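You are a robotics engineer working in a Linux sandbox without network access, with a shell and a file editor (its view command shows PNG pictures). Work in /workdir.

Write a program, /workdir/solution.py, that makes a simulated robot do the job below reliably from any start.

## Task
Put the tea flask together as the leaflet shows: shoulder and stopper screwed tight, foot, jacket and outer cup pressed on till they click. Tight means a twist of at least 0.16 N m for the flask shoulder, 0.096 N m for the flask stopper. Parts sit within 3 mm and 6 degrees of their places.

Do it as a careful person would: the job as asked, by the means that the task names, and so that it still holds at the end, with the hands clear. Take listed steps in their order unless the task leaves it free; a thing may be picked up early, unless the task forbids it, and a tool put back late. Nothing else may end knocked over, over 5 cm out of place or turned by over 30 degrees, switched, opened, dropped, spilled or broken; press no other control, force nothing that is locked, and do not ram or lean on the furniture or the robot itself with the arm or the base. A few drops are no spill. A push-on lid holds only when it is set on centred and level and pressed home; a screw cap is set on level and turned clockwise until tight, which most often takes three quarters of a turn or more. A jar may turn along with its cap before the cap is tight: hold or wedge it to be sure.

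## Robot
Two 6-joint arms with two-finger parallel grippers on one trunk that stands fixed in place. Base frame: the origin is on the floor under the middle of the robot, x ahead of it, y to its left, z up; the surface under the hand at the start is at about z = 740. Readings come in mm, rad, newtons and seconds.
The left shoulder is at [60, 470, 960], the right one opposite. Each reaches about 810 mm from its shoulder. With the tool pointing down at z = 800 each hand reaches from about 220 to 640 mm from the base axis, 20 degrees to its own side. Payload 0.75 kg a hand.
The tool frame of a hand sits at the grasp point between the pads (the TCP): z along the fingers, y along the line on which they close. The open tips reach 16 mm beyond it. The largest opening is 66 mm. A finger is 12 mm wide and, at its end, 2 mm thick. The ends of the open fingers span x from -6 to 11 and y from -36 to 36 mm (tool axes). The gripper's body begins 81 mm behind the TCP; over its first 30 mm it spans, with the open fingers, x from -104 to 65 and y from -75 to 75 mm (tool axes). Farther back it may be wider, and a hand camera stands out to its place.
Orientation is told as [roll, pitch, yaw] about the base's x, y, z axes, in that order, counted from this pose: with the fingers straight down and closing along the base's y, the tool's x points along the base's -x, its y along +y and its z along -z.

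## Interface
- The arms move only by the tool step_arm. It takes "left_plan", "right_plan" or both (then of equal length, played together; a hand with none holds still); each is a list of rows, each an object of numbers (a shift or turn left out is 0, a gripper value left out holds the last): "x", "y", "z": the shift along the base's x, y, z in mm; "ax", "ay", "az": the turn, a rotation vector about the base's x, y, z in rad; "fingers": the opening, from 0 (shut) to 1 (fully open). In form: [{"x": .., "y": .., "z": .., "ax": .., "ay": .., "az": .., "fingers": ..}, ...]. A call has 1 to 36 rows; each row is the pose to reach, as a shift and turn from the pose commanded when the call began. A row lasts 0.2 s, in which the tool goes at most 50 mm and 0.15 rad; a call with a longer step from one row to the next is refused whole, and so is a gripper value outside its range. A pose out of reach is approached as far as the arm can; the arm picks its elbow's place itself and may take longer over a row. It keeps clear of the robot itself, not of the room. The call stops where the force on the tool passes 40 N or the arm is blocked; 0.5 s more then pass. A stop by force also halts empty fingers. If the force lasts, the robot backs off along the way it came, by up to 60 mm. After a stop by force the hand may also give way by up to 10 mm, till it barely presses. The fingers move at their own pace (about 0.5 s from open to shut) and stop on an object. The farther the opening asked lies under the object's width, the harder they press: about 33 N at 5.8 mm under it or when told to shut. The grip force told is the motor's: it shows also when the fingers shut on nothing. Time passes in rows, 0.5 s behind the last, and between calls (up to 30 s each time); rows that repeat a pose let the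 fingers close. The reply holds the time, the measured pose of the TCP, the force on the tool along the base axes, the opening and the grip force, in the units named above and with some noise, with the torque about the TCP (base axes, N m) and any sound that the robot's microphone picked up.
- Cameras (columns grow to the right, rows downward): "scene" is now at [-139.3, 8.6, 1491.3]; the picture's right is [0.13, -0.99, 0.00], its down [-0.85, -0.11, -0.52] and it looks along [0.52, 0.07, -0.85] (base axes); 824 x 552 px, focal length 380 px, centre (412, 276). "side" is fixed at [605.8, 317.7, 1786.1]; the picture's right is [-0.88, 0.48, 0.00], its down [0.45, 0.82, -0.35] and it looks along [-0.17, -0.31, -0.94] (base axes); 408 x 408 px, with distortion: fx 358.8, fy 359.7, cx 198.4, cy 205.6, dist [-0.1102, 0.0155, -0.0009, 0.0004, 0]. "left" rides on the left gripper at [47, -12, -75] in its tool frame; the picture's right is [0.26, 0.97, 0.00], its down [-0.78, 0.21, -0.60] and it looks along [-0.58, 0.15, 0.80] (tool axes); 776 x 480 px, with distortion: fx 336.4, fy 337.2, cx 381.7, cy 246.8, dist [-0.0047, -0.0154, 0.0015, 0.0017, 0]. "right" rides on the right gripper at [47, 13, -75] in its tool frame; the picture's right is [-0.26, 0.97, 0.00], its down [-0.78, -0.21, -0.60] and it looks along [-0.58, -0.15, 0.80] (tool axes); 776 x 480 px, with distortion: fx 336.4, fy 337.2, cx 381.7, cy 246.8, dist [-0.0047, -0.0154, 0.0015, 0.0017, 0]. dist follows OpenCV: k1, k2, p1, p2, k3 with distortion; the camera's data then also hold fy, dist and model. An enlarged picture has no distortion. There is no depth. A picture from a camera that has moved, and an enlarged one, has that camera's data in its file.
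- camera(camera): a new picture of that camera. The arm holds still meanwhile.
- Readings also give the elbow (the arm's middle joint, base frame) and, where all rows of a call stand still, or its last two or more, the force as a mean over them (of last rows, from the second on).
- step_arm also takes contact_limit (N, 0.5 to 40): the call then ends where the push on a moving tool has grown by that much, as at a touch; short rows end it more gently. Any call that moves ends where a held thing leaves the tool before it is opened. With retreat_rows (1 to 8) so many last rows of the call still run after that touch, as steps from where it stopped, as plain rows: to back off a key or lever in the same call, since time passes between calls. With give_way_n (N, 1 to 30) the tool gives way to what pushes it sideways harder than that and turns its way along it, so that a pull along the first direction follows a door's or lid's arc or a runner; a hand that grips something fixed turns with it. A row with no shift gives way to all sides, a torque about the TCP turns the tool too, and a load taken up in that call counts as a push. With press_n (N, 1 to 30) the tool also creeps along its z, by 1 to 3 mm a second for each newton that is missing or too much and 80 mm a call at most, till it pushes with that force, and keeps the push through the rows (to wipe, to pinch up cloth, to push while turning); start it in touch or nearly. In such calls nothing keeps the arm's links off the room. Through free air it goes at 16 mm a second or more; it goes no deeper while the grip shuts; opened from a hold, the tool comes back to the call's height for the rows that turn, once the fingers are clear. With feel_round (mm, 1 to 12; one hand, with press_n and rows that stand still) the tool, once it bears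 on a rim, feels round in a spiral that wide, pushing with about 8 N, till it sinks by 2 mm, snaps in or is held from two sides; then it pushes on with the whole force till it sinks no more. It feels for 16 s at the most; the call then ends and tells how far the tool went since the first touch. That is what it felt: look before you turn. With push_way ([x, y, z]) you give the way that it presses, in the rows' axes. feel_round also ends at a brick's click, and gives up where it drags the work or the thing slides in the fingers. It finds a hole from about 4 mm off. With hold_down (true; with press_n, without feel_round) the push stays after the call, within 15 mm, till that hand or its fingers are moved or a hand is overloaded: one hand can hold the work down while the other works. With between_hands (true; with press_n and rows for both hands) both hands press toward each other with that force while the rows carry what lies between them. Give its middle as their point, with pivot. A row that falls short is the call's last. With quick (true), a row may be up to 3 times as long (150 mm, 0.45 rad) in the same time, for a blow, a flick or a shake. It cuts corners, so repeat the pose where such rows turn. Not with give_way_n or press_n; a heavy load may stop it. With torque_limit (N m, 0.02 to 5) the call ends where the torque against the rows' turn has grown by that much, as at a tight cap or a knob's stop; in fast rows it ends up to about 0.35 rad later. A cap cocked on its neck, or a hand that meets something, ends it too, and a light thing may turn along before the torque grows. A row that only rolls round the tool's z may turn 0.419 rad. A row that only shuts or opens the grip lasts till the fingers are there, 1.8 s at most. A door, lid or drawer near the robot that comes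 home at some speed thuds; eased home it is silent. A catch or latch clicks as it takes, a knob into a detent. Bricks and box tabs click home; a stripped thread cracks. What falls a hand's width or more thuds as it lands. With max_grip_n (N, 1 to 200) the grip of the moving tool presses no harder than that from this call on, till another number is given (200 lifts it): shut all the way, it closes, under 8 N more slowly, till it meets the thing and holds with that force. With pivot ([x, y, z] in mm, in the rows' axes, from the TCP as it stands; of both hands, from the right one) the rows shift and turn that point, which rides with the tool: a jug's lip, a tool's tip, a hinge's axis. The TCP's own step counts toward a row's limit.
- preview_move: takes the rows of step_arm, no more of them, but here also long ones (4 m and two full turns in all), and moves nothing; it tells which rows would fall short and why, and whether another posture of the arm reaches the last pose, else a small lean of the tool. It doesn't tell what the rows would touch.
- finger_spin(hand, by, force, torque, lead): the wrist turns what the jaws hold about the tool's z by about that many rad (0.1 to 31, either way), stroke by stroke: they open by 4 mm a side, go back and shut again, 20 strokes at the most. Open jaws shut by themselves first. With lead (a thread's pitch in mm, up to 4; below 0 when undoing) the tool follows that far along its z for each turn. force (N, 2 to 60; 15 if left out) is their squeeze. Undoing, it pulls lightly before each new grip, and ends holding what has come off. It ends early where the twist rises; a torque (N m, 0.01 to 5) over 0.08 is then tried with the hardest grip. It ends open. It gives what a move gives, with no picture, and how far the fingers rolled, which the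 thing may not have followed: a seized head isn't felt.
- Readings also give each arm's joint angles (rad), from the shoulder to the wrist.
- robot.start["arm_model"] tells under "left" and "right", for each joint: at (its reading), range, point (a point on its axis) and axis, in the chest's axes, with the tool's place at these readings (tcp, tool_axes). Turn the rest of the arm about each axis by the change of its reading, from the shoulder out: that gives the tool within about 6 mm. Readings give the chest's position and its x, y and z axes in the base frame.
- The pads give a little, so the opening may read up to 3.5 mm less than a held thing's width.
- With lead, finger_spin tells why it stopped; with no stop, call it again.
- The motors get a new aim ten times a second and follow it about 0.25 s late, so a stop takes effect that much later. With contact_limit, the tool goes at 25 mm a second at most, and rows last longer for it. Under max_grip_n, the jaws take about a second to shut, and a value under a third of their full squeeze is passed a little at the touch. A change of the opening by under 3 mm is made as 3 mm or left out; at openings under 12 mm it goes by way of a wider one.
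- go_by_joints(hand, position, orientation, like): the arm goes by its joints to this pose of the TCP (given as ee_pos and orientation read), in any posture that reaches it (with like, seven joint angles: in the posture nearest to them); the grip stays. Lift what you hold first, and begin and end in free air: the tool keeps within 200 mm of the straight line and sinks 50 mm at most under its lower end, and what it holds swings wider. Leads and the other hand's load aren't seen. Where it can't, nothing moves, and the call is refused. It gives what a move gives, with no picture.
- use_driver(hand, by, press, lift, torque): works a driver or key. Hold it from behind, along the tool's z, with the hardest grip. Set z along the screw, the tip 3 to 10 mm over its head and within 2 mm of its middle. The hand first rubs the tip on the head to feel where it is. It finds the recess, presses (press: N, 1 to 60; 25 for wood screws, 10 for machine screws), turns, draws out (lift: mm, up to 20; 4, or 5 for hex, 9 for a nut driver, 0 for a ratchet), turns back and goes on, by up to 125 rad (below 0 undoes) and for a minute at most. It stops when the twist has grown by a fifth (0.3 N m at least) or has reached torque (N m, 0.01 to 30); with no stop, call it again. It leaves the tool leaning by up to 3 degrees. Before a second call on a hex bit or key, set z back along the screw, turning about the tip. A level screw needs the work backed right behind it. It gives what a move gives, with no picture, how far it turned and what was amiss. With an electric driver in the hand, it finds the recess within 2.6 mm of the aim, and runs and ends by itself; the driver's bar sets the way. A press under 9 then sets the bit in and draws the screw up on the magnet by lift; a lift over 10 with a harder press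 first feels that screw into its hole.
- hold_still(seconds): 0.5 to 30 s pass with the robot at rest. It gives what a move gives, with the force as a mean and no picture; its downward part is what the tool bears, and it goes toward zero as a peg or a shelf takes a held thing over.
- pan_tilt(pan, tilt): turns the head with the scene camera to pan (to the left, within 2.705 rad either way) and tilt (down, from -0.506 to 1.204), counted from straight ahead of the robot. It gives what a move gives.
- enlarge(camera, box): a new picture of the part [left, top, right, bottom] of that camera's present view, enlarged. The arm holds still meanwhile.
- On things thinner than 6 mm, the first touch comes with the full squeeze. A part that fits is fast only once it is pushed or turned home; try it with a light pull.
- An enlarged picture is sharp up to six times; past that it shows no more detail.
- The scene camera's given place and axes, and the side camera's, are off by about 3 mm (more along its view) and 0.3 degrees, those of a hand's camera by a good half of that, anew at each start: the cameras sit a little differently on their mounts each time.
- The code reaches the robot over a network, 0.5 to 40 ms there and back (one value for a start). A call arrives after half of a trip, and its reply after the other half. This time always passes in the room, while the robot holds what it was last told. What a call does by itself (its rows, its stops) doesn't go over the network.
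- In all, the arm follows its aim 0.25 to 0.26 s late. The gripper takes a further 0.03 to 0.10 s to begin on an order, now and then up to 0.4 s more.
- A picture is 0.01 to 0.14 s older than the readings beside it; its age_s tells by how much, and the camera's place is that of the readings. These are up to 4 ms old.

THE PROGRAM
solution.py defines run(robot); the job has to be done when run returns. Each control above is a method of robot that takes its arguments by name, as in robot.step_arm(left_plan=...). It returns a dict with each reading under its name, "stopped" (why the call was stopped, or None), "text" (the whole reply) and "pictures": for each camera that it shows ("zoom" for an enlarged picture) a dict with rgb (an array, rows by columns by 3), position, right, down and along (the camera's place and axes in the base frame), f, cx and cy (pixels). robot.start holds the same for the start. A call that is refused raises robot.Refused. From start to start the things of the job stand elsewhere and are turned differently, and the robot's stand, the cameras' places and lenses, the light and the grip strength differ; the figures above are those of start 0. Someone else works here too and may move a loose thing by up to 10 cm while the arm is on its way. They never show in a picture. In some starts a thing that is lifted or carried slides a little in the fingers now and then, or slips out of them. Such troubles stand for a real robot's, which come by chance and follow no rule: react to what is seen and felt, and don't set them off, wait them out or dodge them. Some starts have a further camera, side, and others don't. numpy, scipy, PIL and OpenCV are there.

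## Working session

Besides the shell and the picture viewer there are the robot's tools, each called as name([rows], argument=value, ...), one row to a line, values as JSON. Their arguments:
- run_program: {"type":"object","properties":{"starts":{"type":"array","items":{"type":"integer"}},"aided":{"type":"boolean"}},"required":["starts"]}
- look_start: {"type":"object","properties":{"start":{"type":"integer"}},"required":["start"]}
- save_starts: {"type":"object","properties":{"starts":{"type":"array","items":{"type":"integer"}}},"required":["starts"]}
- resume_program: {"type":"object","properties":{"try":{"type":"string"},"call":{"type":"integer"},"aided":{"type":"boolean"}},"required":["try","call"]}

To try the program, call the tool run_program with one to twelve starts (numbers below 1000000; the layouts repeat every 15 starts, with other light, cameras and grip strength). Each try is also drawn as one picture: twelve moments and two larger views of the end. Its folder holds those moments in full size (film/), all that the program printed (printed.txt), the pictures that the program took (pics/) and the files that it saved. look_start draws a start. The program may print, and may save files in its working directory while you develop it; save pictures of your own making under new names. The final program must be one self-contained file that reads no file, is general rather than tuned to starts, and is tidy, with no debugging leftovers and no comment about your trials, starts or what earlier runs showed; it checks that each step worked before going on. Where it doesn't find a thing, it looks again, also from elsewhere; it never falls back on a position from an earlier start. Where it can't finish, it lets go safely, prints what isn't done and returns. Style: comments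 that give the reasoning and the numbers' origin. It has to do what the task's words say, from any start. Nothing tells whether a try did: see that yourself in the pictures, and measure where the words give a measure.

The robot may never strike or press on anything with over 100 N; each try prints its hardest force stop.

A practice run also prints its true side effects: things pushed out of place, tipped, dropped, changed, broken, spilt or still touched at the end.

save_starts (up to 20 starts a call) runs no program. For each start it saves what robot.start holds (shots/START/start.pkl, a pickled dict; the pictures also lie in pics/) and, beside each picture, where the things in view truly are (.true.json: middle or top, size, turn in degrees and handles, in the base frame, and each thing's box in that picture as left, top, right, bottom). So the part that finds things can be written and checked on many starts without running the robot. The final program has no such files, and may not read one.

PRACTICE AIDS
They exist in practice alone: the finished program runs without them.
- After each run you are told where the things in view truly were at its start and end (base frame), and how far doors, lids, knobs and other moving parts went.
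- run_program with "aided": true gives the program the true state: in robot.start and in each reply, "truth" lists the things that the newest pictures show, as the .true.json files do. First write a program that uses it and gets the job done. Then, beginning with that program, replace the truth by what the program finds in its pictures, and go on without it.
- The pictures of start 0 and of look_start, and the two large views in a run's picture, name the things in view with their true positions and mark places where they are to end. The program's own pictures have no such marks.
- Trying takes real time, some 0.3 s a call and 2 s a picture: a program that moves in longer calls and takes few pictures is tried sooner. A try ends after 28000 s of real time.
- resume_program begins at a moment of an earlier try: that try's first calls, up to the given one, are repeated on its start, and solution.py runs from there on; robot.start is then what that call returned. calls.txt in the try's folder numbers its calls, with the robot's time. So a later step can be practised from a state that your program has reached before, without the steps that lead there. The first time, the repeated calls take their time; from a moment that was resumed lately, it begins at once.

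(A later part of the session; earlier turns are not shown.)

```bash
cd /workdir/dev && cat src/70_handle.py src/90_job.py
```

```text
# ---------------------------------------------------------------- handling

# Resting there, the arms leave the scene camera a free view of the table.
REST = {'left': pose((340, 640, 1020), DOWN), 'right': pose((320, -540, 1020), DOWN)}
TABLE_MIDDLE = np.array([500.0, 150.0, TABLE])


class Handler:
    """Finds parts, takes them and sets them down."""

    def __init__(self, robot):
        self.robot = robot
        self.left, self.right = self.arms = Arm(robot, 'left'), Arm(robot, 'right')
        self.bench = Bench(self.left, self.right)
        self.watching, self.all_seen = None, False
        if restore(self): return  #dbg
        for arm in self.arms:
            arm.settle(arm.posture(REST[arm.name]))
            arm.fingers(OPEN)
        self.eyes = Eyes(robot, self.arms)
        for arm in self.arms:
            self.eyes.calibrate(arm)

    # ---- moving about

    def travel(self, arm, T):
        goal = arm.posture(T)
        if goal is None:
            raise Trouble(f'the {arm.name} arm cannot reach there')
        if arm is self.right:
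            self.watching = None
        route = self.bench.route(arm, goal)
        arm.expect(goal)
        arm.swing(route)

    def resting(self, arm):
        return norm(arm.T[:3, 3] - REST[arm.name][:3, 3]) < 40

    def rest(self, arm):
        if not self.resting(arm):
            self.travel(arm, REST[arm.name])

    # ---- finding

    def neighbours(self, point, but=()):
        return [thing.body() for thing in self.bench.things()
                if thing not in but and norm((thing.centre - point)[:2]) < 170]

    def flask(self, middle, but=None, slide=3):
        """What is built so far as one body, which leans as its last part does and may have slid."""
        parts = [part for part in self.bench.built if part is not but]
        T = pose(self.bench.site, turn_onto(Z, parts[-1].axis))
        shapes = [shape.moved(carried(inv(T) @ part.T, shape.at) - shape.at) for part in parts for shape in part.shapes]
        return Body(shapes, T, (slide, slide, 0), 0, carried(inv(T), middle))

    def find_flask(self, view):
        """The flask in the picture, with or without the next part on it, whichever fits better."""
        bench = self.bench
        following = bench.parts[len(bench.built)]
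        more = [shape.moved(following.seat * Z) for shape in following.shapes[:1]]
        for reach, enough in ((20, 0.6), (120, 0.6), (4, 0.35)):
            flasks = [self.flask(bench.site / 2 + bench.built[-1].centre / 2, slide=reach) for _ in range(2)]
            flasks[1].shapes = flasks[1].shapes + more
            supports = [search([view], [flask], [], [(flask, flask, on_table(reach))]) for flask in flasks]
            log('flask', flasks[0].offset()[:2], flasks[1].offset()[:2], np.array(supports))  #dbg
            if max(supports) > enough:
                flask = flasks[np.argmax(supports)]
                bench.slide_flask(flask.offset()[:3])
                return flask
        raise Trouble('the flask is not to be seen standing')

    def survey(self):
        """Finds everything anew, large parts first, with the arms out of the way."""
        bench = self.bench
        for arm in self.arms:
            self.rest(arm)
        ground, found = Ground(self.eyes.overview()), []
        keep_overview(ground.view)  #dbg
        if bench.built:
            found.append(self.find_flask(ground.view))
            ground.explain(found[0])
        for part in sorted(bench.parts[len(bench.built):], key=lambda part: -part.radius * part.height):
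            was = part.T  #dbg
            T = ground.find(part, found, part.fallen)
            if T is None and not part.fallen:
                T = ground.find(part, found, True)
            if T is None:
                T = ground.find(part, found, False, fringe=True)
            # What was on the flask, or where the flask now hides it, is taken to be there still.
            if T is not None or not (ground.hides(part) or (part.T is not None and bench.on_flask(part))):
                part.T = T
            if T is not None:
                part.fallen = not part.long and part.axis[2] < 0.7
                found.append(part.body())
                ground.explain(found[-1])
            if was is None or part.T is None or norm(was - part.T) > 4: log('found', part.name, None if part.T is None else (part.centre, part.axis), true(part))  #dbg
        lumps, walls = ground.obstacles()
        bench.lumps = lumps + [lump for lump in bench.lumps if ground.hides(lump)]
        # A part that has not been found may be among the walls, so these are kept only once all are.
        if not self.all_seen:
            bench.walls, self.all_seen = walls, all(part.T is not None for part in bench.parts)
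        show('survey', [ground.view], found + [lump.body() for lump in bench.lumps])  #dbg

    def glance(self):
        """Someone may have moved any part: if one that is in view is missing, all are looked for."""
        view, bodies = self.eyes.from_head(TABLE_MIDDLE, 850), [thing.body() for thing in self.bench.things()]
        for part in self.bench.loose():
            body, others = part.body((1.5, 1.5, 0)), [body for body in bodies if body.shapes is not part.shapes]
            fit([view], [body], others, (2, 1.4, 1))
            support, count = view.support(body, others)
            if count and support < 0.5: log('glance', part.name, support, count)  #dbg
            if count > 14 and support < 0.3:
                return self.survey()

    def locate(self, part):
        """Looks for a part where it has been set down, which is blind work and may be 25 mm off."""
        view = self.eyes.from_head(part.centre, 280)
        body, others = part.body((15, 15, 0), (0, 0, 0.1)), self.neighbours(part.centre, [part])
        support = search([view], [body], others, [(body, body, on_table(35))])
        show(f'locate {part.name}', [view], [body], others)  #dbg
        log('locate', part.name, body.offset()[:2], support, true(part))  #dbg
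        if support > 0.75:
            part.T = body.T
        else:
            self.survey()

    def seek(self, part):
        """Looks with the hands' cameras where the scene camera does not see: behind the flask,
        along the robot's deck and in the far corners."""
        bench = self.bench
        for target in [bench.site[:2] + (170, 30)] * bool(bench.built) + [(260, 200), (260, -150), (620, 450), (620, -220)]:
            arm, target = self.left if target[1] > 50 else self.right, np.r_[target, TABLE]
            outward = bearing(target - arm.shoulder)
            options = [(abs(aside), pose(target + 320 * Z - 210 * level(outward + aside), tool_axes(outward + aside)))
                       for aside in (0, 0.5, -0.5, 1, -1)]
            T = cheapest(options, lambda T: bench.rate(arm, [T], OPEN))[0]
            if T is not None:
                self.travel(arm, T)
                ground, others = Ground(self.eyes.from_hand(arm, target, 2000)), [thing.body() for thing in bench.things()]
                for body in others:
                    ground.explain(body)
                part.T = ground.find(part, others, True)
                show(f'seek {part.name}', [ground.view], [] if part.T is None else [part.body()])  #dbg
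                self.rest(arm)
                if part.T is not None:
                    return
        raise Trouble(f'the {part.name} is nowhere to be seen')

    # ---- taking and setting down

    def sight(self, arm, part, reach):
        """Finds the part in the hand's own picture, which shows where the hand truly is."""
        size = 1.4 * max(2 * part.radius, part.height) + 30 + 2 * reach
        # The wrist's play swings the hand sideways: the height of one that points down is known best.
        spread = reach / 3 * np.array([1, 1, 0.35 + 0.65 * norm(arm.T[:2, 2])])
        view = self.eyes.from_hand(arm, part.centre, size, spread, reach / 8 * DEG)
        bodies, others = [part.body()], self.neighbours(part.centre, [part, *self.bench.built])
        if self.bench.built:
            (bodies if self.bench.on_flask(part) else others).append(self.flask(part.centre, but=part, slide=0))
        # A search goes sideways; where it fails, the camera may be nearer or farther than thought.
        outcomes = []
        for nearer in (0, 0.5, -0.5):
            view.T = shifted(view.first, nearer * reach * view.first[:3, 2])
            outcomes.append((search([view], bodies, others, [(bodies[-1], view, sideways(view, reach))]), view.T))
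            if outcomes[-1][0] > 0.86:
                break
        support, view.T = max(outcomes, key=lambda outcome: outcome[0])
        show(f'sight {part.name}', [view], bodies, others)  #dbg
        log('sight', arm.name, part.name, view.offset()[:3], view.offset()[3:] / DEG, 'support', support)  #dbg
        if support < 0.56:
            raise Trouble(f'the {part.name} is not where it was')
        self.eyes.learn(arm, view)

    def steer(self, arm, part, grip, back, tolerance):
        """Moves and looks till the fingers are that far back from the grip, within the tolerance."""
        for attempt in range(6):
            goal = backed(part.T @ grip.tool, back)
            miss = carried(inv(goal), carried(arm.T, TIP)) - TIP
            tilt = angle_between(arm.T[:3, 2], goal[:3, 2])
            log('  miss', back, miss, tilt / DEG)  #dbg
            if np.abs(miss * [1, 1, 0.8]).max() < tolerance * (1 + attempt / 5) and tilt < tolerance * DEG:
                return
            arm.home_in(goal, TIP, tolerance)
            self.sight(arm, part, 8)
        raise Trouble(f'the hand does not get round the {part.name}')

    def close_in(self, arm, part, grip):
        """Brings the open fingers round the part in three stages, looking at each."""
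        self.travel(arm, backed(part.T @ grip.tool, grip.depth + 35))
        arm.fingers(opening_for(grip.width))
        self.sight(arm, part, 28)
        for back, tolerance in ((grip.depth + 35, 7.0), (grip.depth + 6, 1.8), (0, 1.1)):
            self.steer(arm, part, grip, back, tolerance)
        arm.remember()

    def grasp(self, arm, part, grip):
        self.close_in(arm, part, grip)
        arm.fingers(0, part.squeeze)
        log('gripped', part.name, arm.opening, grip.width)  #dbg
        # The pads give, so the opening reads up to 3.5 mm too little.
        if not max(grip.width - 6, 0.3) < arm.opening < grip.width + 1.5:
            raise Trouble(f'the fingers missed the {part.name}')
        arm.held, arm.grip, part.taken = part, inv(arm.T) @ part.T, grip

    def take(self, arm, part, grip):
        self.rest(self.right if arm is self.left else self.left)
        self.bench.misses.append(part.T @ grip.tool)
        self.grasp(arm, part, grip)
        self.bench.misses.pop()
        part.source = part.T
        arm.slide(shifted(arm.T, 40 * Z))
        self.check_grip(arm)

    def check_grip(self, arm):
        """Measures how the part lies in the fingers. The soft boot goes oval there and fits poorly."""
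        part = arm.held
        view = self.eyes.from_hand(arm, part.centre, 1.4 * max(2 * part.radius, part.height) + 40)
        for reach in (5, 15):
            body = part.body(0.4 * reach, 0.6 * reach * DEG)
            support = search([view], [body], [], [(body, body, sideways(view, reach))])
            show(f'held {part.name}', [view], [body])  #dbg
            log('held', part.name, body.offset()[:3], body.offset()[3:] / DEG, support, arm.opening, true(part))  #dbg
            if support > 0.3 and part.name == 'boot':
                return
            if support > 0.6:
                part.T, arm.grip = body.T, inv(arm.T) @ body.T
                return
        raise Trouble(f'the {part.name} has slid in the fingers')

    def lower(self, arm, depths):
        """Goes down to these depths in turn; tells whether it came to bear on something. On the
        way down through free air, friction reads as 2 to 3 N; a touch adds 1.5 N for each mm."""
        start, free = arm.tool(arm.aim), [3.5]
        for depth in depths:
            arm.slide(shifted(start, -depth * Z), touching=True, free_yaw=True)
            log('  lower', depth, arm.T[:3, 3] - start[:3, 3] + depth * Z, arm.force)  #dbg
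            if arm.force[2] > np.median(free) + 3.2 or arm.T[2, 3] - start[2, 3] + depth > 5:
                arm.bear(shifted(start, (arm.T[2, 3] - start[2, 3]) * Z), 0)
                return True
            free.append(max(arm.force[2], 2))
        return False

    def let_go(self, arm, depth):
        """Opens the fingers and draws them back clear of the part."""
        arm.held = None
        arm.fingers(opening_for(arm.opening))
        arm.slide(backed(arm.T, depth + 25))

    def set_down(self, arm, goal):
        part = arm.held
        self.travel(arm, shifted(goal, 40 * Z) @ inv(arm.grip))
        arm.slide(shifted(goal, 14 * Z) @ inv(arm.grip))
        if not self.lower(arm, np.arange(2, 42, 2.5)):
            raise Trouble(f'the {part.name} did not meet the table')
        part.T = pose(np.r_[part.T[:2, 3], goal[2, 3]], goal[:3, :3])
        self.let_go(arm, part.taken.depth)
        arm.slide(shifted(arm.T, 50 * Z), pace=20)

    def ferry(self, part, plan):
        arm, grip, goal = plan
        log('ferry', part.name, arm.name, 'lean', angle_between(-Z, (part.T @ grip.tool)[:3, 2]) / DEG, part.centre, '->', goal[:3, 3])  #dbg
        self.take(arm, part, grip)
        self.set_down(arm, goal)
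        self.locate(part)

    def make_room(self, part, needed, possible):
        for other, spots in self.bench.hindrances(part, needed, possible):
            plan = self.bench.plan_ferry(other, spots, lambda: True, self.arms)
            if plan:
                return self.ferry(other, plan)
        raise Trouble(f'the hands have no room to work on the {part.name}')

    def bring(self, part, spots, wanted):
        """One step toward having the part on one of the spots, lying as is wanted: straight there,
        or within the left hand's reach, or else something that is in the way goes."""
        def reachable():
            return bench.can_take(part, [self.left])

        def planned():
            return bench.plan_ferry(part, spots, wanted, self.arms) or (
                not reachable() and bench.plan_ferry(part, bench.spots(part, 720), reachable, [self.right]))
        bench = self.bench
        plan = planned()
        if plan:
            self.ferry(part, plan)
        else:
            self.make_room(part, np.array([part.centre, *bench.lanes()[slice(2) if reachable() else slice(2, 4)]]), planned)
# --------------------------------------------------------------------- job


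class Job(Fitter):
    """Builds the flask part by part. Each attempt begins with what the cameras show, so after
    any trouble it is enough to free the hands, look again and go on from there."""

    def found(self, part):
        if part.T is None:
            self.seek(part)
        return part

    def set_boot(self, boot):
        """Chooses where to build, clears that place and brings the boot there."""
        bench = self.bench
        for _ in range(12):
            self.glance()
            self.found(boot)
            bench.choose_site()
            part = next(bench.in_the_way(), None)
            if part:
                self.bring(part, bench.spots(part, 600), lambda: bench.can_take(part, [self.left], later=True))
            elif boot.axis[2] > 0.7 and norm(boot.T[:3, 3] - bench.site) < 1:
                return
            else:
                self.bring(boot, [(0, bench.site[:2])], lambda: boot.axis[2] > 0.7)
        raise Trouble('no place to build has been cleared')

    def fetch(self, part):
        """Gets the part into the left hand in a way that it can be put in."""
        bench = self.bench
        for _ in range(7):
            self.glance()
            grip = bench.plan_mount(self.found(part))
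            hold = functools.partial(bench.plan_hold, away=[part], alone=True)
            if part.twist and not hold():
                self.make_room(part, bench.lanes()[2:], hold)
            elif grip:
                return self.take(self.left, part, grip)
            else:
                reach = 560 if part.twist or part.click or part.long else 630
                self.bring(part, bench.spots(part, reach), lambda: bench.plan_mount(part))
        raise Trouble(f'the {part.name} cannot be brought within reach')

    def left_on_flask(self, part):
        """Whether an earlier attempt has left the part on the flask; if so it is measured there."""
        bench = self.bench
        if part.goal is None or not (part.T is None or bench.on_flask(part) or part.distances(bench.site + 10 * Z) < 30):
            return False
        if part.T is None or not bench.on_flask(part) or part.excess < -3:
            part.T = pose(bench.site + (part.seat + 3) * Z, part.goal[:3, :3])
        try:
            self.inspect(part, part.seat + 10, 8 + abs(part.excess))
        except Trouble:
            part.T = None
        return part.T is not None

    def reseat(self, part):
        """Goes back to a part that is on the flask but not home."""
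        arm = self.left
        if part.prod and (part.entered or not part.pinch):
            return self.push_down(part)
        self.grasp(arm, part, self.bench.plan_regrip(part))
        if not part.entered:
            arm.slide(shifted(arm.T, 6 * Z))
            self.inspect(part, part.gates[-1], 8)
            self.enter(part)
        elif part.long:
            self.straighten(part)
        # Fingers slide from about 19 N on; on a neck, they do so till their tips bear on the step under it.
        self.drive_home(part, 8 if part.neck else 2)

    def mount(self, part):
        if not self.left_on_flask(part):
            self.fetch(part)
            self.left.heard = ''
            self.offer(part)
            self.drive_home(part)
        for attempt in itertools.count():
            if self.seated(part):
                break
            if attempt == 2:
                raise Trouble(f'the {part.name} does not sit as it should')
            self.reseat(part)
        # Every part but the liner comes to rest level, and the jacket sets that upright too.
        if part.name != 'liner':
            part.T = turned(part.T, turn_onto(part.axis, Z), part.centre)
        part.T = shifted(part.T, -part.excess * Z)
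        if part.name == 'jacket':
            self.bench['liner'].T = shifted(part.T, (self.bench['liner'].seat - part.seat) * Z)

    def free_hand(self, arm):
        """What has entered the flask stays there; anything else goes back where it was taken."""
        part = arm.held
        if part and not (self.bench.on_flask(part) and part.entered):
            arm.slide(shifted(arm.T, (part.gates[0] + 10 - part.seat - part.excess if self.bench.on_flask(part) else 15) * Z))
            arm.settle(arm.q)
            self.set_down(arm, part.source)
        elif not self.resting(arm):
            self.let_go(arm, 40)
        # A stop of one arm also changes what the other is commanded to.
        arm.settle(arm.q)

    def recover(self):
        """A jacket that has been taken off again may have left the liner askew: that step is gone over."""
        bench = self.bench
        for arm in self.arms:
            self.free_hand(arm)
        jacket = bench['jacket']
        if bench.built[-1:] == [bench['liner']] and jacket.goal is not None and (jacket.T is None or not bench.on_flask(jacket)):
            bench.built.pop()
            jacket.goal = None

    def clear_away(self):
        """Leaves the hands empty and at rest, as far as that can be done safely."""
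        for arm in self.arms:
            for action in (self.free_hand, self.rest):
                try:
                    action(arm)
                except (Trouble, self.robot.Refused) as trouble:
                    print(trouble)

    def build(self):
        """Gives the parts that are not in place."""
        bench, troubles, troubled = self.bench, collections.Counter(), False
        while len(bench.built) < len(bench.parts) and max(troubles.values(), default=0) < 8:
            try:
                if troubled:
                    self.recover()
                if troubled or not bench.built:
                    self.survey()
                part, troubled = bench.parts[len(bench.built)], False
                checkpoint(self, part.name)  #dbg
                (self.mount if bench.built else self.set_boot)(part)
                bench.built.append(part)
                if part.name == STOP_AFTER: break  #dbg
            except (Trouble, self.robot.Refused) as trouble:
                part, troubled = bench.parts[len(bench.built)], True
                troubles[part] += 1
                print(f'{part.name}: {trouble}')
                log('TROUBLE', part.name, trouble)  #dbg
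        self.clear_away()
        return bench.parts[len(bench.built):]


def run(robot):
    robot = Spy(robot)  #dbg
    left_out = Job(robot).build()
    print('Not put in: ' + ', '.join(part.name for part in left_out) if left_out else 'The flask is together.')
```

```bash
cd /workdir/dev && cat src/40_arm.py src/80_fit.py
```

```text
# -------------------------------------------------------------------- arms

# Link lengths and the crank in the upper arm, fitted to the joint and pose readings.
UPPER_ARM, FOREARM, WRIST, CRANK = 305.9, 300.0, 199.7, 0.1965
# The joints' ranges less a margin; the elbow also keeps away from being straight.
LOWEST = np.array([-2.9, -1.7, 0.42, -2.9, -1.72, -2.93])
HIGHEST = np.array([2.9, 1.19, 2.9, 2.9, 2.08, 2.93])
# N mm per rad, from pushing on the table.
STIFFNESS = np.array([255, 255, 255, 120, 120, 120]) * 1000.0
DOWN = np.diag([-1.0, 1.0, -1.0])
OPEN = 66.0
TIP = np.array([4.0, 0.0, 15.0])


def spin(axis, angles):
    return turn(np.multiply.outer(angles, axis))


def difference(A, B):
    """The shift and the turn that take pose A to pose B."""
    return np.r_[B[:3, 3] - A[:3, 3], turn_vector(B[:3, :3] @ A[:3, :3].T)]


def eased(count):
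    """Shares of a way, from 0 to 1, for a move that starts and ends slowly."""
    return (1 - np.cos(np.linspace(0, np.pi, int(count) + 2))) / 2


class Arm:
    """One arm. The rows it sends are worked out joint by joint, because each joint stops short
    of its order by a lag that depends on the way it last moved.

    read    the joint angles as read          offset  what the cameras show them to be off by
    order   the joint angles last ordered     aim     the true angles which that was to give
    held    the part in the fingers           grip    that part's pose in the tool frame
    """

    def __init__(self, robot, name):
        self.robot, self.name = robot, name
        left = name == 'left'
        self.shoulder = np.array([60.0, 470.0 if left else -470.0, 960.0])
        self.signs = np.array([-1, 1, 1, -1, 1, -1]) if left else np.ones(6)
        self.offset, self.errors, self.held, self.grip, self.heard = np.zeros(6), [], None, None, ''
        self.side, self.extra_lag = np.ones(6, int), np.zeros((2, 6))
        self.note(robot.start)
        self.order, self.aim = self.read, self.q

    # ---- kinematics

    def links(self, q):
        """The elbow, the wrist and the tool's axes, for one posture or many."""
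        q = np.asarray(q).T
        swing = spin(Z, q[0])
        elbow = self.shoulder + UPPER_ARM * (swing @ spin(Y, q[1] + CRANK))[..., 2]
        fore = swing @ spin(Y, q[1] + q[2])
        return elbow, elbow + FOREARM * fore[..., 2], fore @ spin(Z, q[3]) @ spin(Y, q[4]) @ spin(Z, q[5])

    def tool(self, q):
        _, wrist, R = self.links(q)
        return pose(wrist + WRIST * R[:, 2], R)

    def jacobian(self, q):
        elbow, wrist, R = self.links(q)
        across, fore = level(q[0] + np.pi / 2), unit(wrist - elbow)
        axes = np.array([Z, across, across, fore, turn(q[3] * fore) @ across, R[:, 2]])
        points = np.array([self.shoulder, self.shoulder, elbow, wrist, wrist, wrist])
        return np.c_[np.cross(axes, wrist + WRIST * R[:, 2] - points), axes].T

    def posture(self, T):
        """Joint angles for a pose, with the forearm rolled least; None if out of reach."""
        reach = T[:3, 3] - WRIST * T[:3, 2] - self.shoulder
        span = norm(reach)
        if not 50 < span < UPPER_ARM + FOREARM:
            return None
        slope = np.arctan2(norm(reach[:2]), reach[2])
        upper = slope - np.arccos((UPPER_ARM ** 2 + span ** 2 - FOREARM ** 2) / (2 * UPPER_ARM * span))
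        fore = slope + np.arccos((FOREARM ** 2 + span ** 2 - UPPER_ARM ** 2) / (2 * FOREARM * span))
        M = (spin(Z, bearing(reach)) @ spin(Y, fore)).T @ T[:3, :3]
        s = 1 if M[0, 2] > 0 else -1
        q = np.array([bearing(reach), upper - CRANK, fore - upper + CRANK, np.arctan2(s * M[1, 2], s * M[0, 2]),
                      s * np.arccos(np.clip(M[2, 2], -1, 1)), np.arctan2(s * M[2, 1], -s * M[2, 0])])
        return q if ((q > LOWEST) & (q < HIGHEST)).all() else None

    def solve(self, T, near, free_yaw=False, damping=6.0):
        """Joint angles near the given ones that put the tool at T. The damping keeps a straight
        wrist from whirling; so does leaving the turn about the vertical free, where it is."""
        weights, q = np.array([1, 1, 1, 150, 150, 15 if free_yaw else 150]), near
        for _ in range(4):
            J = np.r_[self.jacobian(q) * weights[:, None], damping * np.eye(6)]
            q = q + np.linalg.lstsq(J, np.r_[difference(self.tool(q), T) * weights, damping * (near - q)], None)[0]
        return q

    # ---- state

    @property
    def q(self):
        return self.read + self.offset

    @property
    def T(self):
        return self.tool(self.q)

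    def note(self, reply):
        name = self.name
        angles = Rotation.from_euler('xyz', reply[name + '_orientation'])
        self.read_pose = pose(reply[name + '_ee_pos'], angles.as_matrix() @ DOWN)
        self.read = self.solve(self.read_pose, self.signs * np.delete(reply[name + '_joint angles'], 2), damping=50)
        self.force = np.array(reply.get(name + '_mean force', reply[name + '_ft_force']))
        self.moment = np.array(reply[name + '_moment'])
        self.opening = reply[name + '_opening']
        self.heard += reply['text']
        if self.held:
            self.held.T = self.T @ self.grip

    def learn(self, T):
        """Takes T as the tool's true pose."""
        change = self.solve(T, self.q, damping=20) - self.q
        self.offset, self.aim = self.offset + change, self.aim + change

    def remember(self):
        """Notes what the tool is now off by: its shift, and its turn as seen from the wrist."""
        error = difference(self.tool(self.read), self.T)
        self.errors.append(np.r_[error[:3], error[3:] @ self.links(np.r_[self.read[:5], 0])[2]])

    def expect(self, q):
        """The joints' offsets hold for one posture alone, whereas the tool's error stays much the
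        same from place to place. So the offsets for a new posture are taken from that."""
        error, T = np.median(self.errors or [np.zeros(6)], 0), self.tool(q)
        R = turn(self.links(np.r_[q[:5], 0])[2] @ error[3:]) @ T[:3, :3]
        change = self.solve(pose(T[:3, 3] + error[:3], R), q, damping=40) - q - self.offset
        self.offset, self.aim = self.offset + change, self.aim + change

    def lag(self, q):
        """Reading less order at rest, for the side each joint last moved to. Measured by moving
        to and fro; the shoulder's friction grows with the load on it."""
        _, wrist, R = self.links(q)
        lever = norm((wrist + WRIST / 2 * R[:, 2] - self.shoulder)[:2])
        rising = np.array([-0.17, 0.17, 0.05, -0.1, -0.13, -0.05])
        falling = np.array([0.13, 0.55 + 0.0042 * lever, 0.85, 0.13, 0.33, 0.3])
        return np.where(self.side, rising, falling) * DEG + self.extra_lag[self.side, np.arange(6)]

    # ---- moves

    def send(self, orders, fingers=None, **options):
        """Plays joint orders as rows, split to keep within a row's 50 mm and 0.15 rad."""
        poses, last = [], self.order
        for order in orders:
            step = difference(self.tool(last), self.tool(order))
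            count = int(max(norm(step[:3]) / 42, norm(step[3:]) / 0.125, np.abs(order - last).max() / 0.14)) + 1
            poses += list(np.linspace(last, order, count + 1)[1:])
            last = order
        poses += [last] * 2
        while poses:
            count = 36 if np.abs(np.array(poses[:36]) - self.order).sum(1).max() < 2.8 else 18
            batch, poses = poses[:count], poses[count:]
            rows = [dict(zip(('x', 'y', 'z', 'ax', 'ay', 'az'), difference(self.tool(self.order), self.tool(order)).tolist()))
                    for order in batch]
            if fingers is not None:
                rows[0]['fingers'] = float(np.clip(fingers / OPEN, 0, 1))
            reply = self.robot.step_arm(**{self.name + '_plan': rows}, **options)
            self.note(reply)
            self.order = batch[-1]
            # Rows count from the commanded pose, which a stop or a row that falls short changes.
            astray = 'out of reach' in reply['text'] or norm((self.tool(self.order) - self.read_pose)[:3, 3]) > 60
            if reply['stopped'] or astray:
                self.order, self.aim = self.read, self.q
                if self.held and 'left the tool' in (reply['stopped'] or ''):
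                    self.held.T, self.held.fallen, self.held = None, True, None
                raise Trouble(f"the {self.name} arm did not get there: {reply['stopped'] or 'out of reach'}")

    def follow(self, path, touching=False):
        """Goes through the postures, the first being the present aim. Where the hand may be
        touching something, the place at which it ends up says nothing of the lag."""
        path = np.asarray(path)
        was = self.side, self.q  #dbg
        moving, steps, orders = np.ptp(path, axis=0) > 0.03 * DEG, np.diff(path, axis=0), []
        for q, step in zip(path, np.r_[steps[:1], steps]):
            self.side = np.where(moving & (step != 0), step > 0, self.side).astype(int)
            orders.append(q - self.offset - self.lag(q))
        self.send(orders)
        self.aim = path[-1]
        trace(self, was, path, touching)  #dbg
        if not touching:
            slot = self.side, np.arange(6)
            self.extra_lag[slot] = np.clip(self.extra_lag[slot] + 0.3 * (self.q - self.aim), -DEG, DEG)
            self.aim = self.q

    def swing(self, postures):
        """Joint-space moves through the postures."""
        path = [self.aim]
        for q in postures:
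            travel = max(np.abs(q - path[-1]).max() / 0.085, norm(difference(self.tool(path[-1]), self.tool(q))[:3]) / 25)
            shares = np.tile(eased(travel + 1)[1:, None], 6)
            # Rows cannot tell the two rolls of a straight wrist apart, so these wait while it is straight.
            bend = np.abs(path[-1][4] + shares[:, 4] * (q[4] - path[-1][4]))
            rolled = np.cumsum(np.diff(shares[:, 0], prepend=0) * (bend / 0.2).clip(0.1, 1) ** 2)
            shares[:, 3] = shares[:, 5] = rolled / rolled[-1]
            path += list(path[-1] + shares * (q - path[-1]))
        self.follow(path)

    def slide(self, T, touching=False, pace=8.0, free_yaw=False):
        """A straight move of about pace mm a row."""
        start, path = self.tool(self.aim), [self.aim]
        way = difference(start, T)
        for share in eased(max(norm(way[:3]), 150 * norm(way[3:])) / pace)[1:]:
            path.append(self.solve(pose(start[:3, 3] + share * way[:3], turn(share * way[3:]) @ start[:3, :3]),
                                   path[-1], free_yaw))
        self.follow(path, touching)

    def home_in(self, T, point, tolerances, free_yaw=False):
        """A move ends about 1 mm off, by chance. This one is made again till the readings put
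        that point of the tool within the tolerances, along the base axes, of its place."""
        for _ in range(5):
            self.slide(T, free_yaw=free_yaw)
            if norm((carried(self.T, point) - carried(T, point)) / tolerances) < 1:
                break

    def bear(self, T, push):
        """Stays at T and pushes straight down with about that many N: each joint is ordered on
        by as much as winds its spring up to the torque for that force."""
        self.aim = self.solve(T, self.aim, free_yaw=True)
        order = self.aim - self.offset - self.lag(self.aim) - push * self.jacobian(self.aim)[2] / STIFFNESS
        self.send(np.linspace(self.order, order, 4)[1:])

    def fingers(self, opening, squeeze=200):
        self.send([self.order] * 4, opening, max_grip_n=squeeze)

    def settle(self, q):
        """Orders a posture outright, in free air, so that the order is known again."""
        self.side, self.extra_lag = (q > self.q).astype(int), np.zeros((2, 6))
        self.order = q - self.offset - self.lag(q)
        T = self.tool(self.order)
        self.note(self.robot.go_by_joints(
            hand=self.name, position=T[:3, 3].tolist(), like=np.insert(self.signs * self.order, 2, 0).tolist(),
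            orientation=Rotation.from_matrix(T[:3, :3] @ DOWN).as_euler('xyz').tolist()))
        self.aim = self.q

# ----------------------------------------------------------------- fitting

# mm per rad: both threads go down 4 mm a turn, for a turn and a half.
LEAD = 4 / (2 * np.pi)


class Fitter(Handler):
    """The left hand puts every part in. The right one lends it a view from the side, and holds
    the flask while it screws."""

    def watch(self, height):
        """Brings the right hand's camera to look at the flask at that height, from nearly level,
        through the gap between its open fingers. Tells whether it had to move."""
        if self.watching is not None and abs(self.watching - height) < 45:
            return False
        arm, middle = self.right, self.bench.site + height * Z
        camera = self.eyes.mounts[arm.name][:3, 3]
        options = []
        for aside, lean, distance in itertools.product((0, 15, -15, 30, -30), (46, 38, 30, 22), (225, 260)):
            R = tool_axes(bearing(middle - arm.shoulder) + aside * DEG, lean * DEG)
            T = pose(middle - R @ (camera + distance * unit(TIP - camera)), R)
            options.append((0.1 * abs(aside) + 0.3 * (46 - lean) + 0.05 * distance, T))
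        T = cheapest(options, lambda T: self.bench.rate(arm, [T], OPEN))[0]
        if T is None:
            raise Trouble('the right hand finds no place to look from')
        self.travel(arm, T)
        if arm.opening < OPEN - 3:
            arm.fingers(OPEN)
        self.watching = height
        return True

    def inspect(self, part, height, reach):
        """Measures the part, which may be `reach` mm off, and its host from two sides."""
        bench, host = self.bench, self.bench[part.host]
        moved = self.watch(height)
        middle = bench.site + (height + 5) * Z
        wide = moved or reach > 25
        views = [self.eyes.from_hand(self.right, middle, 220 if wide else 160, *((8, 2.5 * DEG) if wide else (1.5, 0.4 * DEG))),
                 self.eyes.from_head(middle, 200)]
        flask, loose = self.flask(middle), part.body(reach / 2, min(reach / 3, 3 + reach / 10) * DEG)
        others = self.neighbours(middle, [part, *bench.built])
        search(views, [flask, loose], others, [(flask, views[0], sideways(views[0], 35 if wide else 6)),
                                               (loose, loose, reach * np.eye(3))])
        # The host has some play of its own; the liner, which stands on its pip, may lean.
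        slid, lean = flask.offset()[:3], (2 * DEG, 2 * DEG, 0) if host.name == 'liner' else 0
        bodies = [Body(host.shapes, shifted(host.T, slid), (1, 1, 0.5), lean), loose]
        if len(bench.built) > 1:
            flask = self.flask(middle, host)
            flask.T = shifted(flask.T, slid)
            bodies.append(flask)
        fit(views, bodies, others, (4, 3, 2, 1.4, 1, 1))
        supports = np.array([[view.support(body, bodies + others) for body in (loose, flask)] for view in views])
        show(f'inspect {part.name}', views, bodies, others)  #dbg
        log('inspect', part.name, 'flask', flask.offset()[:2], 'host', bodies[0].offset()[:2], 'loose', loose.offset()[:3], loose.offset()[3:] / DEG, 'cam', views[0].offset()[:3], views[0].offset()[3:] / DEG, supports[..., 0].ravel(), supports[..., 1].ravel().astype(int), 'H', np.array([v.support(bodies[0], bodies + others) for v in views]).ravel(), angle_between(bodies[0].T[:3, 2], Z) / DEG)  #dbg
        if supports[0, 0, 1] == 0 or (supports[..., 0] < 0.5)[supports[..., 1] > 20].any():
            if reach > 25:
                raise Trouble(f'the {part.name} cannot be made out at the flask')
            return self.inspect(part, height, 32)
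        bench.slide_flask(flask.offset()[:3])
        host.T, part.T = shifted(bodies[0].T, -bodies[0].offset()[2] * Z), loose.T
        self.eyes.learn(self.right, views[0])
        if self.left.held:
            self.left.learn(part.T @ inv(self.left.grip))
            self.left.grip = inv(self.left.T) @ part.T

    def in_line(self, part, height):
        """The part's pose at that height, in line with its host. The liner may lean a little:
        what goes over it follows the line from its mouth to the foot."""
        host = self.bench[part.host]
        top = carried(host.T, host.height * Z)
        axis = unit(top - self.bench['foot'].T[:3, 3]) if host.name == 'liner' else Z
        base = top + min(TABLE + height - top[2], 0) * axis
        return pose(np.r_[base[:2], TABLE + height], turn_onto(part.axis, axis) @ part.T[:3, :3])

    def line_up(self, part, height, tolerance):
        arm = self.left
        for attempt in range(9):
            goal = self.in_line(part, height)
            miss, tilt = part.T[:3, 3] - goal[:3, 3], angle_between(part.axis, goal[:3, 2])
            log('  line', height, miss, tilt / DEG, arm.force)  #dbg
            if norm(miss[:2]) < tolerance * (1 + attempt / 8) and abs(miss[2]) < 2 + tolerance and tilt < 1.5 * tolerance * DEG:
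                return
            if abs(miss[2]) < 1.5:
                goal[2, 3] = part.T[2, 3]
            arm.home_in(goal @ inv(arm.grip), arm.grip[:3, 3], tolerance + 1.5 * Z, free_yaw=not part.wall)
            self.inspect(part, height, 5)
        raise Trouble(f'the {part.name} does not come in line')

    def sink(self, part):
        """Lowers the part from its last gate till it bears, in small steps past the rim under it.
        Tells whether it has passed that."""
        arm, gate = self.left, part.gates[-1]
        rim = part.T[2, 3] - TABLE - gate + 3
        borne = self.lower(arm, np.arange(rim - 1, rim + 7, 1.8))
        if part.name == 'loop':
            # Held by its eye, it tips with hardly any force if its far side lands on the rim.
            self.inspect(part, gate - 10, 6)
            log('loop tips', angle_between(part.axis, Z) / DEG, true(part))  #dbg
            if angle_between(part.axis, Z) > 2.8 * DEG:
                return False
        if not borne:
            self.lower(arm, np.r_[np.arange(part.excess, 1, -5)[::-1], part.excess + np.array([2.5, 5, 7.5])])
        self.inspect(part, (gate + part.seat) / 2, 5)
        log('landed', part.name, part.excess, true(part))  #dbg
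        return part.entered

    def enter(self, part):
        """Brings the part through its narrowest entry. The clearance of about 1 mm is little more
        than the arm's play, so where the part lands on the rim it is lifted and lined up anew."""
        arm, gate = self.left, part.gates[-1]
        for _ in range(6):
            self.line_up(part, gate, 0.8)
            if self.sink(part):
                return
            arm.slide(shifted(arm.T, 6 * Z))
            self.inspect(part, gate, 5)
        raise Trouble(f'the {part.name} does not go in')

    def offer(self, part):
        """Carries the part over the flask and lowers it in till it bears."""
        arm = self.left
        goal, hover = self.bench.mounting(part, arm.grip)[0], part.gates[0] + 15
        if goal is None:
            raise Trouble(f'the left hand has no room to put the {part.name} in')
        part.goal = goal
        self.travel(arm, shifted(goal, hover * Z) @ inv(arm.grip))
        if not part.long:
            self.check_grip(arm)
        self.inspect(part, hover - 10, 24 if part.long else 18)
        self.line_up(part, hover, 6)
        for gate in part.gates[:-1]:
            self.line_up(part, gate, 2.0 if part.long else 1.3)
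        self.enter(part)

    def press(self, arm, most, travel):
        """Pushes straight down, harder and harder, following the part as it goes in, till it has
        gone that far, has clicked, or bears `most` N. Friction takes up to 15 N of what is ordered."""
        line = arm.tool(arm.aim)
        top, push, last = arm.T[2, 3], 0, arm.T[2, 3]
        for _ in range(30):
            if arm.T[2, 3] > last - 1:
                push += 3.5
            if push > most + 15 or arm.force[2] > most or 'snap' in arm.heard or top - arm.T[2, 3] > travel:
                break
            last = arm.T[2, 3]
            arm.bear(shifted(line, (last - line[2, 3]) * Z), push)
            log('  press', push, arm.T[:3, 3] - line[:3, 3], arm.force)  #dbg
        arm.bear(shifted(line, (arm.T[2, 3] - line[2, 3]) * Z), 1)

    def push_down(self, part):
        """Pushes a part home with two fingertips, one on either side of its axis. A ring that is
        held at one side cocks and jams; pushed like this it slides."""
        arm, R = self.left, tool_axes(VIEW_HEADING)
        way = max(part.excess + part.radius * norm(part.axis[:2]) + 4, 12)
        T = pose(self.in_line(part, part.seat + part.height + way)[:3, 3] - R @ TIP, R)
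        self.close_in(arm, part, Grip(0, inv(part.T) @ T, part.prod - 18, 0))
        self.lower(arm, np.arange(2, way + 3, 2.5))
        self.press(arm, part.push, arm.T[2, 3] - T[2, 3] + way + 2)
        part.fast = part.click and 'snap' in arm.heard
        reach, short = 5 + max(part.excess, 0), carried(arm.T, TIP)[2] - TABLE - part.seat - part.height
        if short < max(part.excess / 2, 4):
            part.T = self.in_line(part, part.seat)
        arm.slide(shifted(T, 15 * Z))
        self.inspect(part, part.seat + 10, reach)

    def straighten(self, part):
        """Sets a long part upright that leans in its seat. The push keeps the flask from going along."""
        arm = self.left
        start, base, way = arm.T, part.T[:3, 3], turn_vector(turn_onto(part.axis, Z))
        for share in np.linspace(0, 1, int(norm(way) / (1.5 * DEG)) + 2):
            arm.bear(turned(start, turn(share * way), base), 12)
            log('  straighten', share, part.axis, arm.force)  #dbg

    def hold_flask(self):
        """The right hand takes the jacket from the side, under the loop."""
        grip = self.bench.plan_hold()
        if grip is None:
            raise Trouble('the right hand has no room to hold the flask')
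        self.grasp(self.right, self.bench['jacket'], grip)
        self.right.held = None

    def stroke(self, part):
        """Turns the wrist clockwise, following the thread down, till the part is tight or the wrist
        runs out. Gives the angle and whether it is tight: that is at twice the twist asked, on top
        of the 0.08 N m that the wrist's friction may read as. At the thread's end the twist rises
        by 3 N m a rad, so the steps are small wherever that may be near."""
        arm, angle, tight = self.left, 0.0, False
        while not tight and arm.aim[5] < HIGHEST[5] - 0.2:
            step = 0.06 if angle < 0.3 or arm.moment[2] > 0.13 else 0.2
            q = arm.solve(shifted(arm.tool(arm.aim), -LEAD * step * Z), arm.aim)
            arm.follow([arm.aim, q + step * np.eye(6)[5]], touching=True)
            angle, tight = angle + step, arm.moment[2] > 2 * part.twist + 0.08
            if arm.moment[2] > 0.13: log('  turn', angle, arm.force, arm.moment[2], true(part))  #dbg
        return angle, tight

    def screw(self, part):
        """Screws the part on while the right hand holds the flask. The open hand sags as the wrist
        goes back, so each new grip is found with the camera. A fingertip that rubs feels like a
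        tight thread: the part counts as tight only when it also resists a new grip at once."""
        arm, grip = self.left, part.taken
        self.hold_flask()
        arm.held = None
        for _ in range(6):
            angle, tight = self.stroke(part)
            part.fast = tight and angle < 1
            part.T = self.in_line(part, part.seat + max(part.excess - LEAD * angle, 0))
            arm.fingers(opening_for(grip.width))
            log('stroke', angle, tight, part.excess, true(part))  #dbg
            if part.fast:
                break
            arm.swing([np.r_[arm.aim[:5], LOWEST[5] + 0.3]])
            part.T = pose(part.T[:3, 3], tool_axes(bearing(-arm.T[:, 0])) @ grip.tool[:3, :3].T)
            self.sight(arm, part, 10)
            self.steer(arm, part, grip, 0, 1.1)
            arm.fingers(0)
        self.let_go(self.right, 40)

    def drive_home(self, part, give=1.5):
        """Screws or presses the part that has entered to its seat, and lets it go. Under a push
        the fingers may go that much farther than the part."""
        arm = self.left
        if part.twist:
            self.screw(part)
        elif part.click:
            self.press(arm, part.push, part.excess + 8)
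            part.fast = 'snap' in arm.heard
        elif part.excess > 1.3 and not part.wall:
            self.press(arm, part.push, part.excess + give)
        self.let_go(arm, part.taken.depth + (20 if part.long else 0))
        self.inspect(part, part.seat + 10, 6 + abs(part.excess))

    def seated(self, part):
        """The task allows 3 mm and 6 degrees; the pictures are good to about 1 mm and 1 degree.
        A part that is down at its seat is centred by it. The liner has to be more exact: the
        jacket goes over it, and the gasket and strainer rest on it."""
        aside, tilt = norm((part.T - self.in_line(part, part.seat))[:2, 3]), angle_between(part.axis, Z)
        log('seated?', part.name, aside, part.excess, tilt / DEG, part.fast, true(part))  #dbg
        if part.click or part.twist:
            return part.fast and abs(part.excess) < 2.5
        high, askew = (1.5, 1.4) if part.long else (2.3, 5)
        return aside < 4.2 and -2.5 < part.excess < high and tilt < askew * DEG
```

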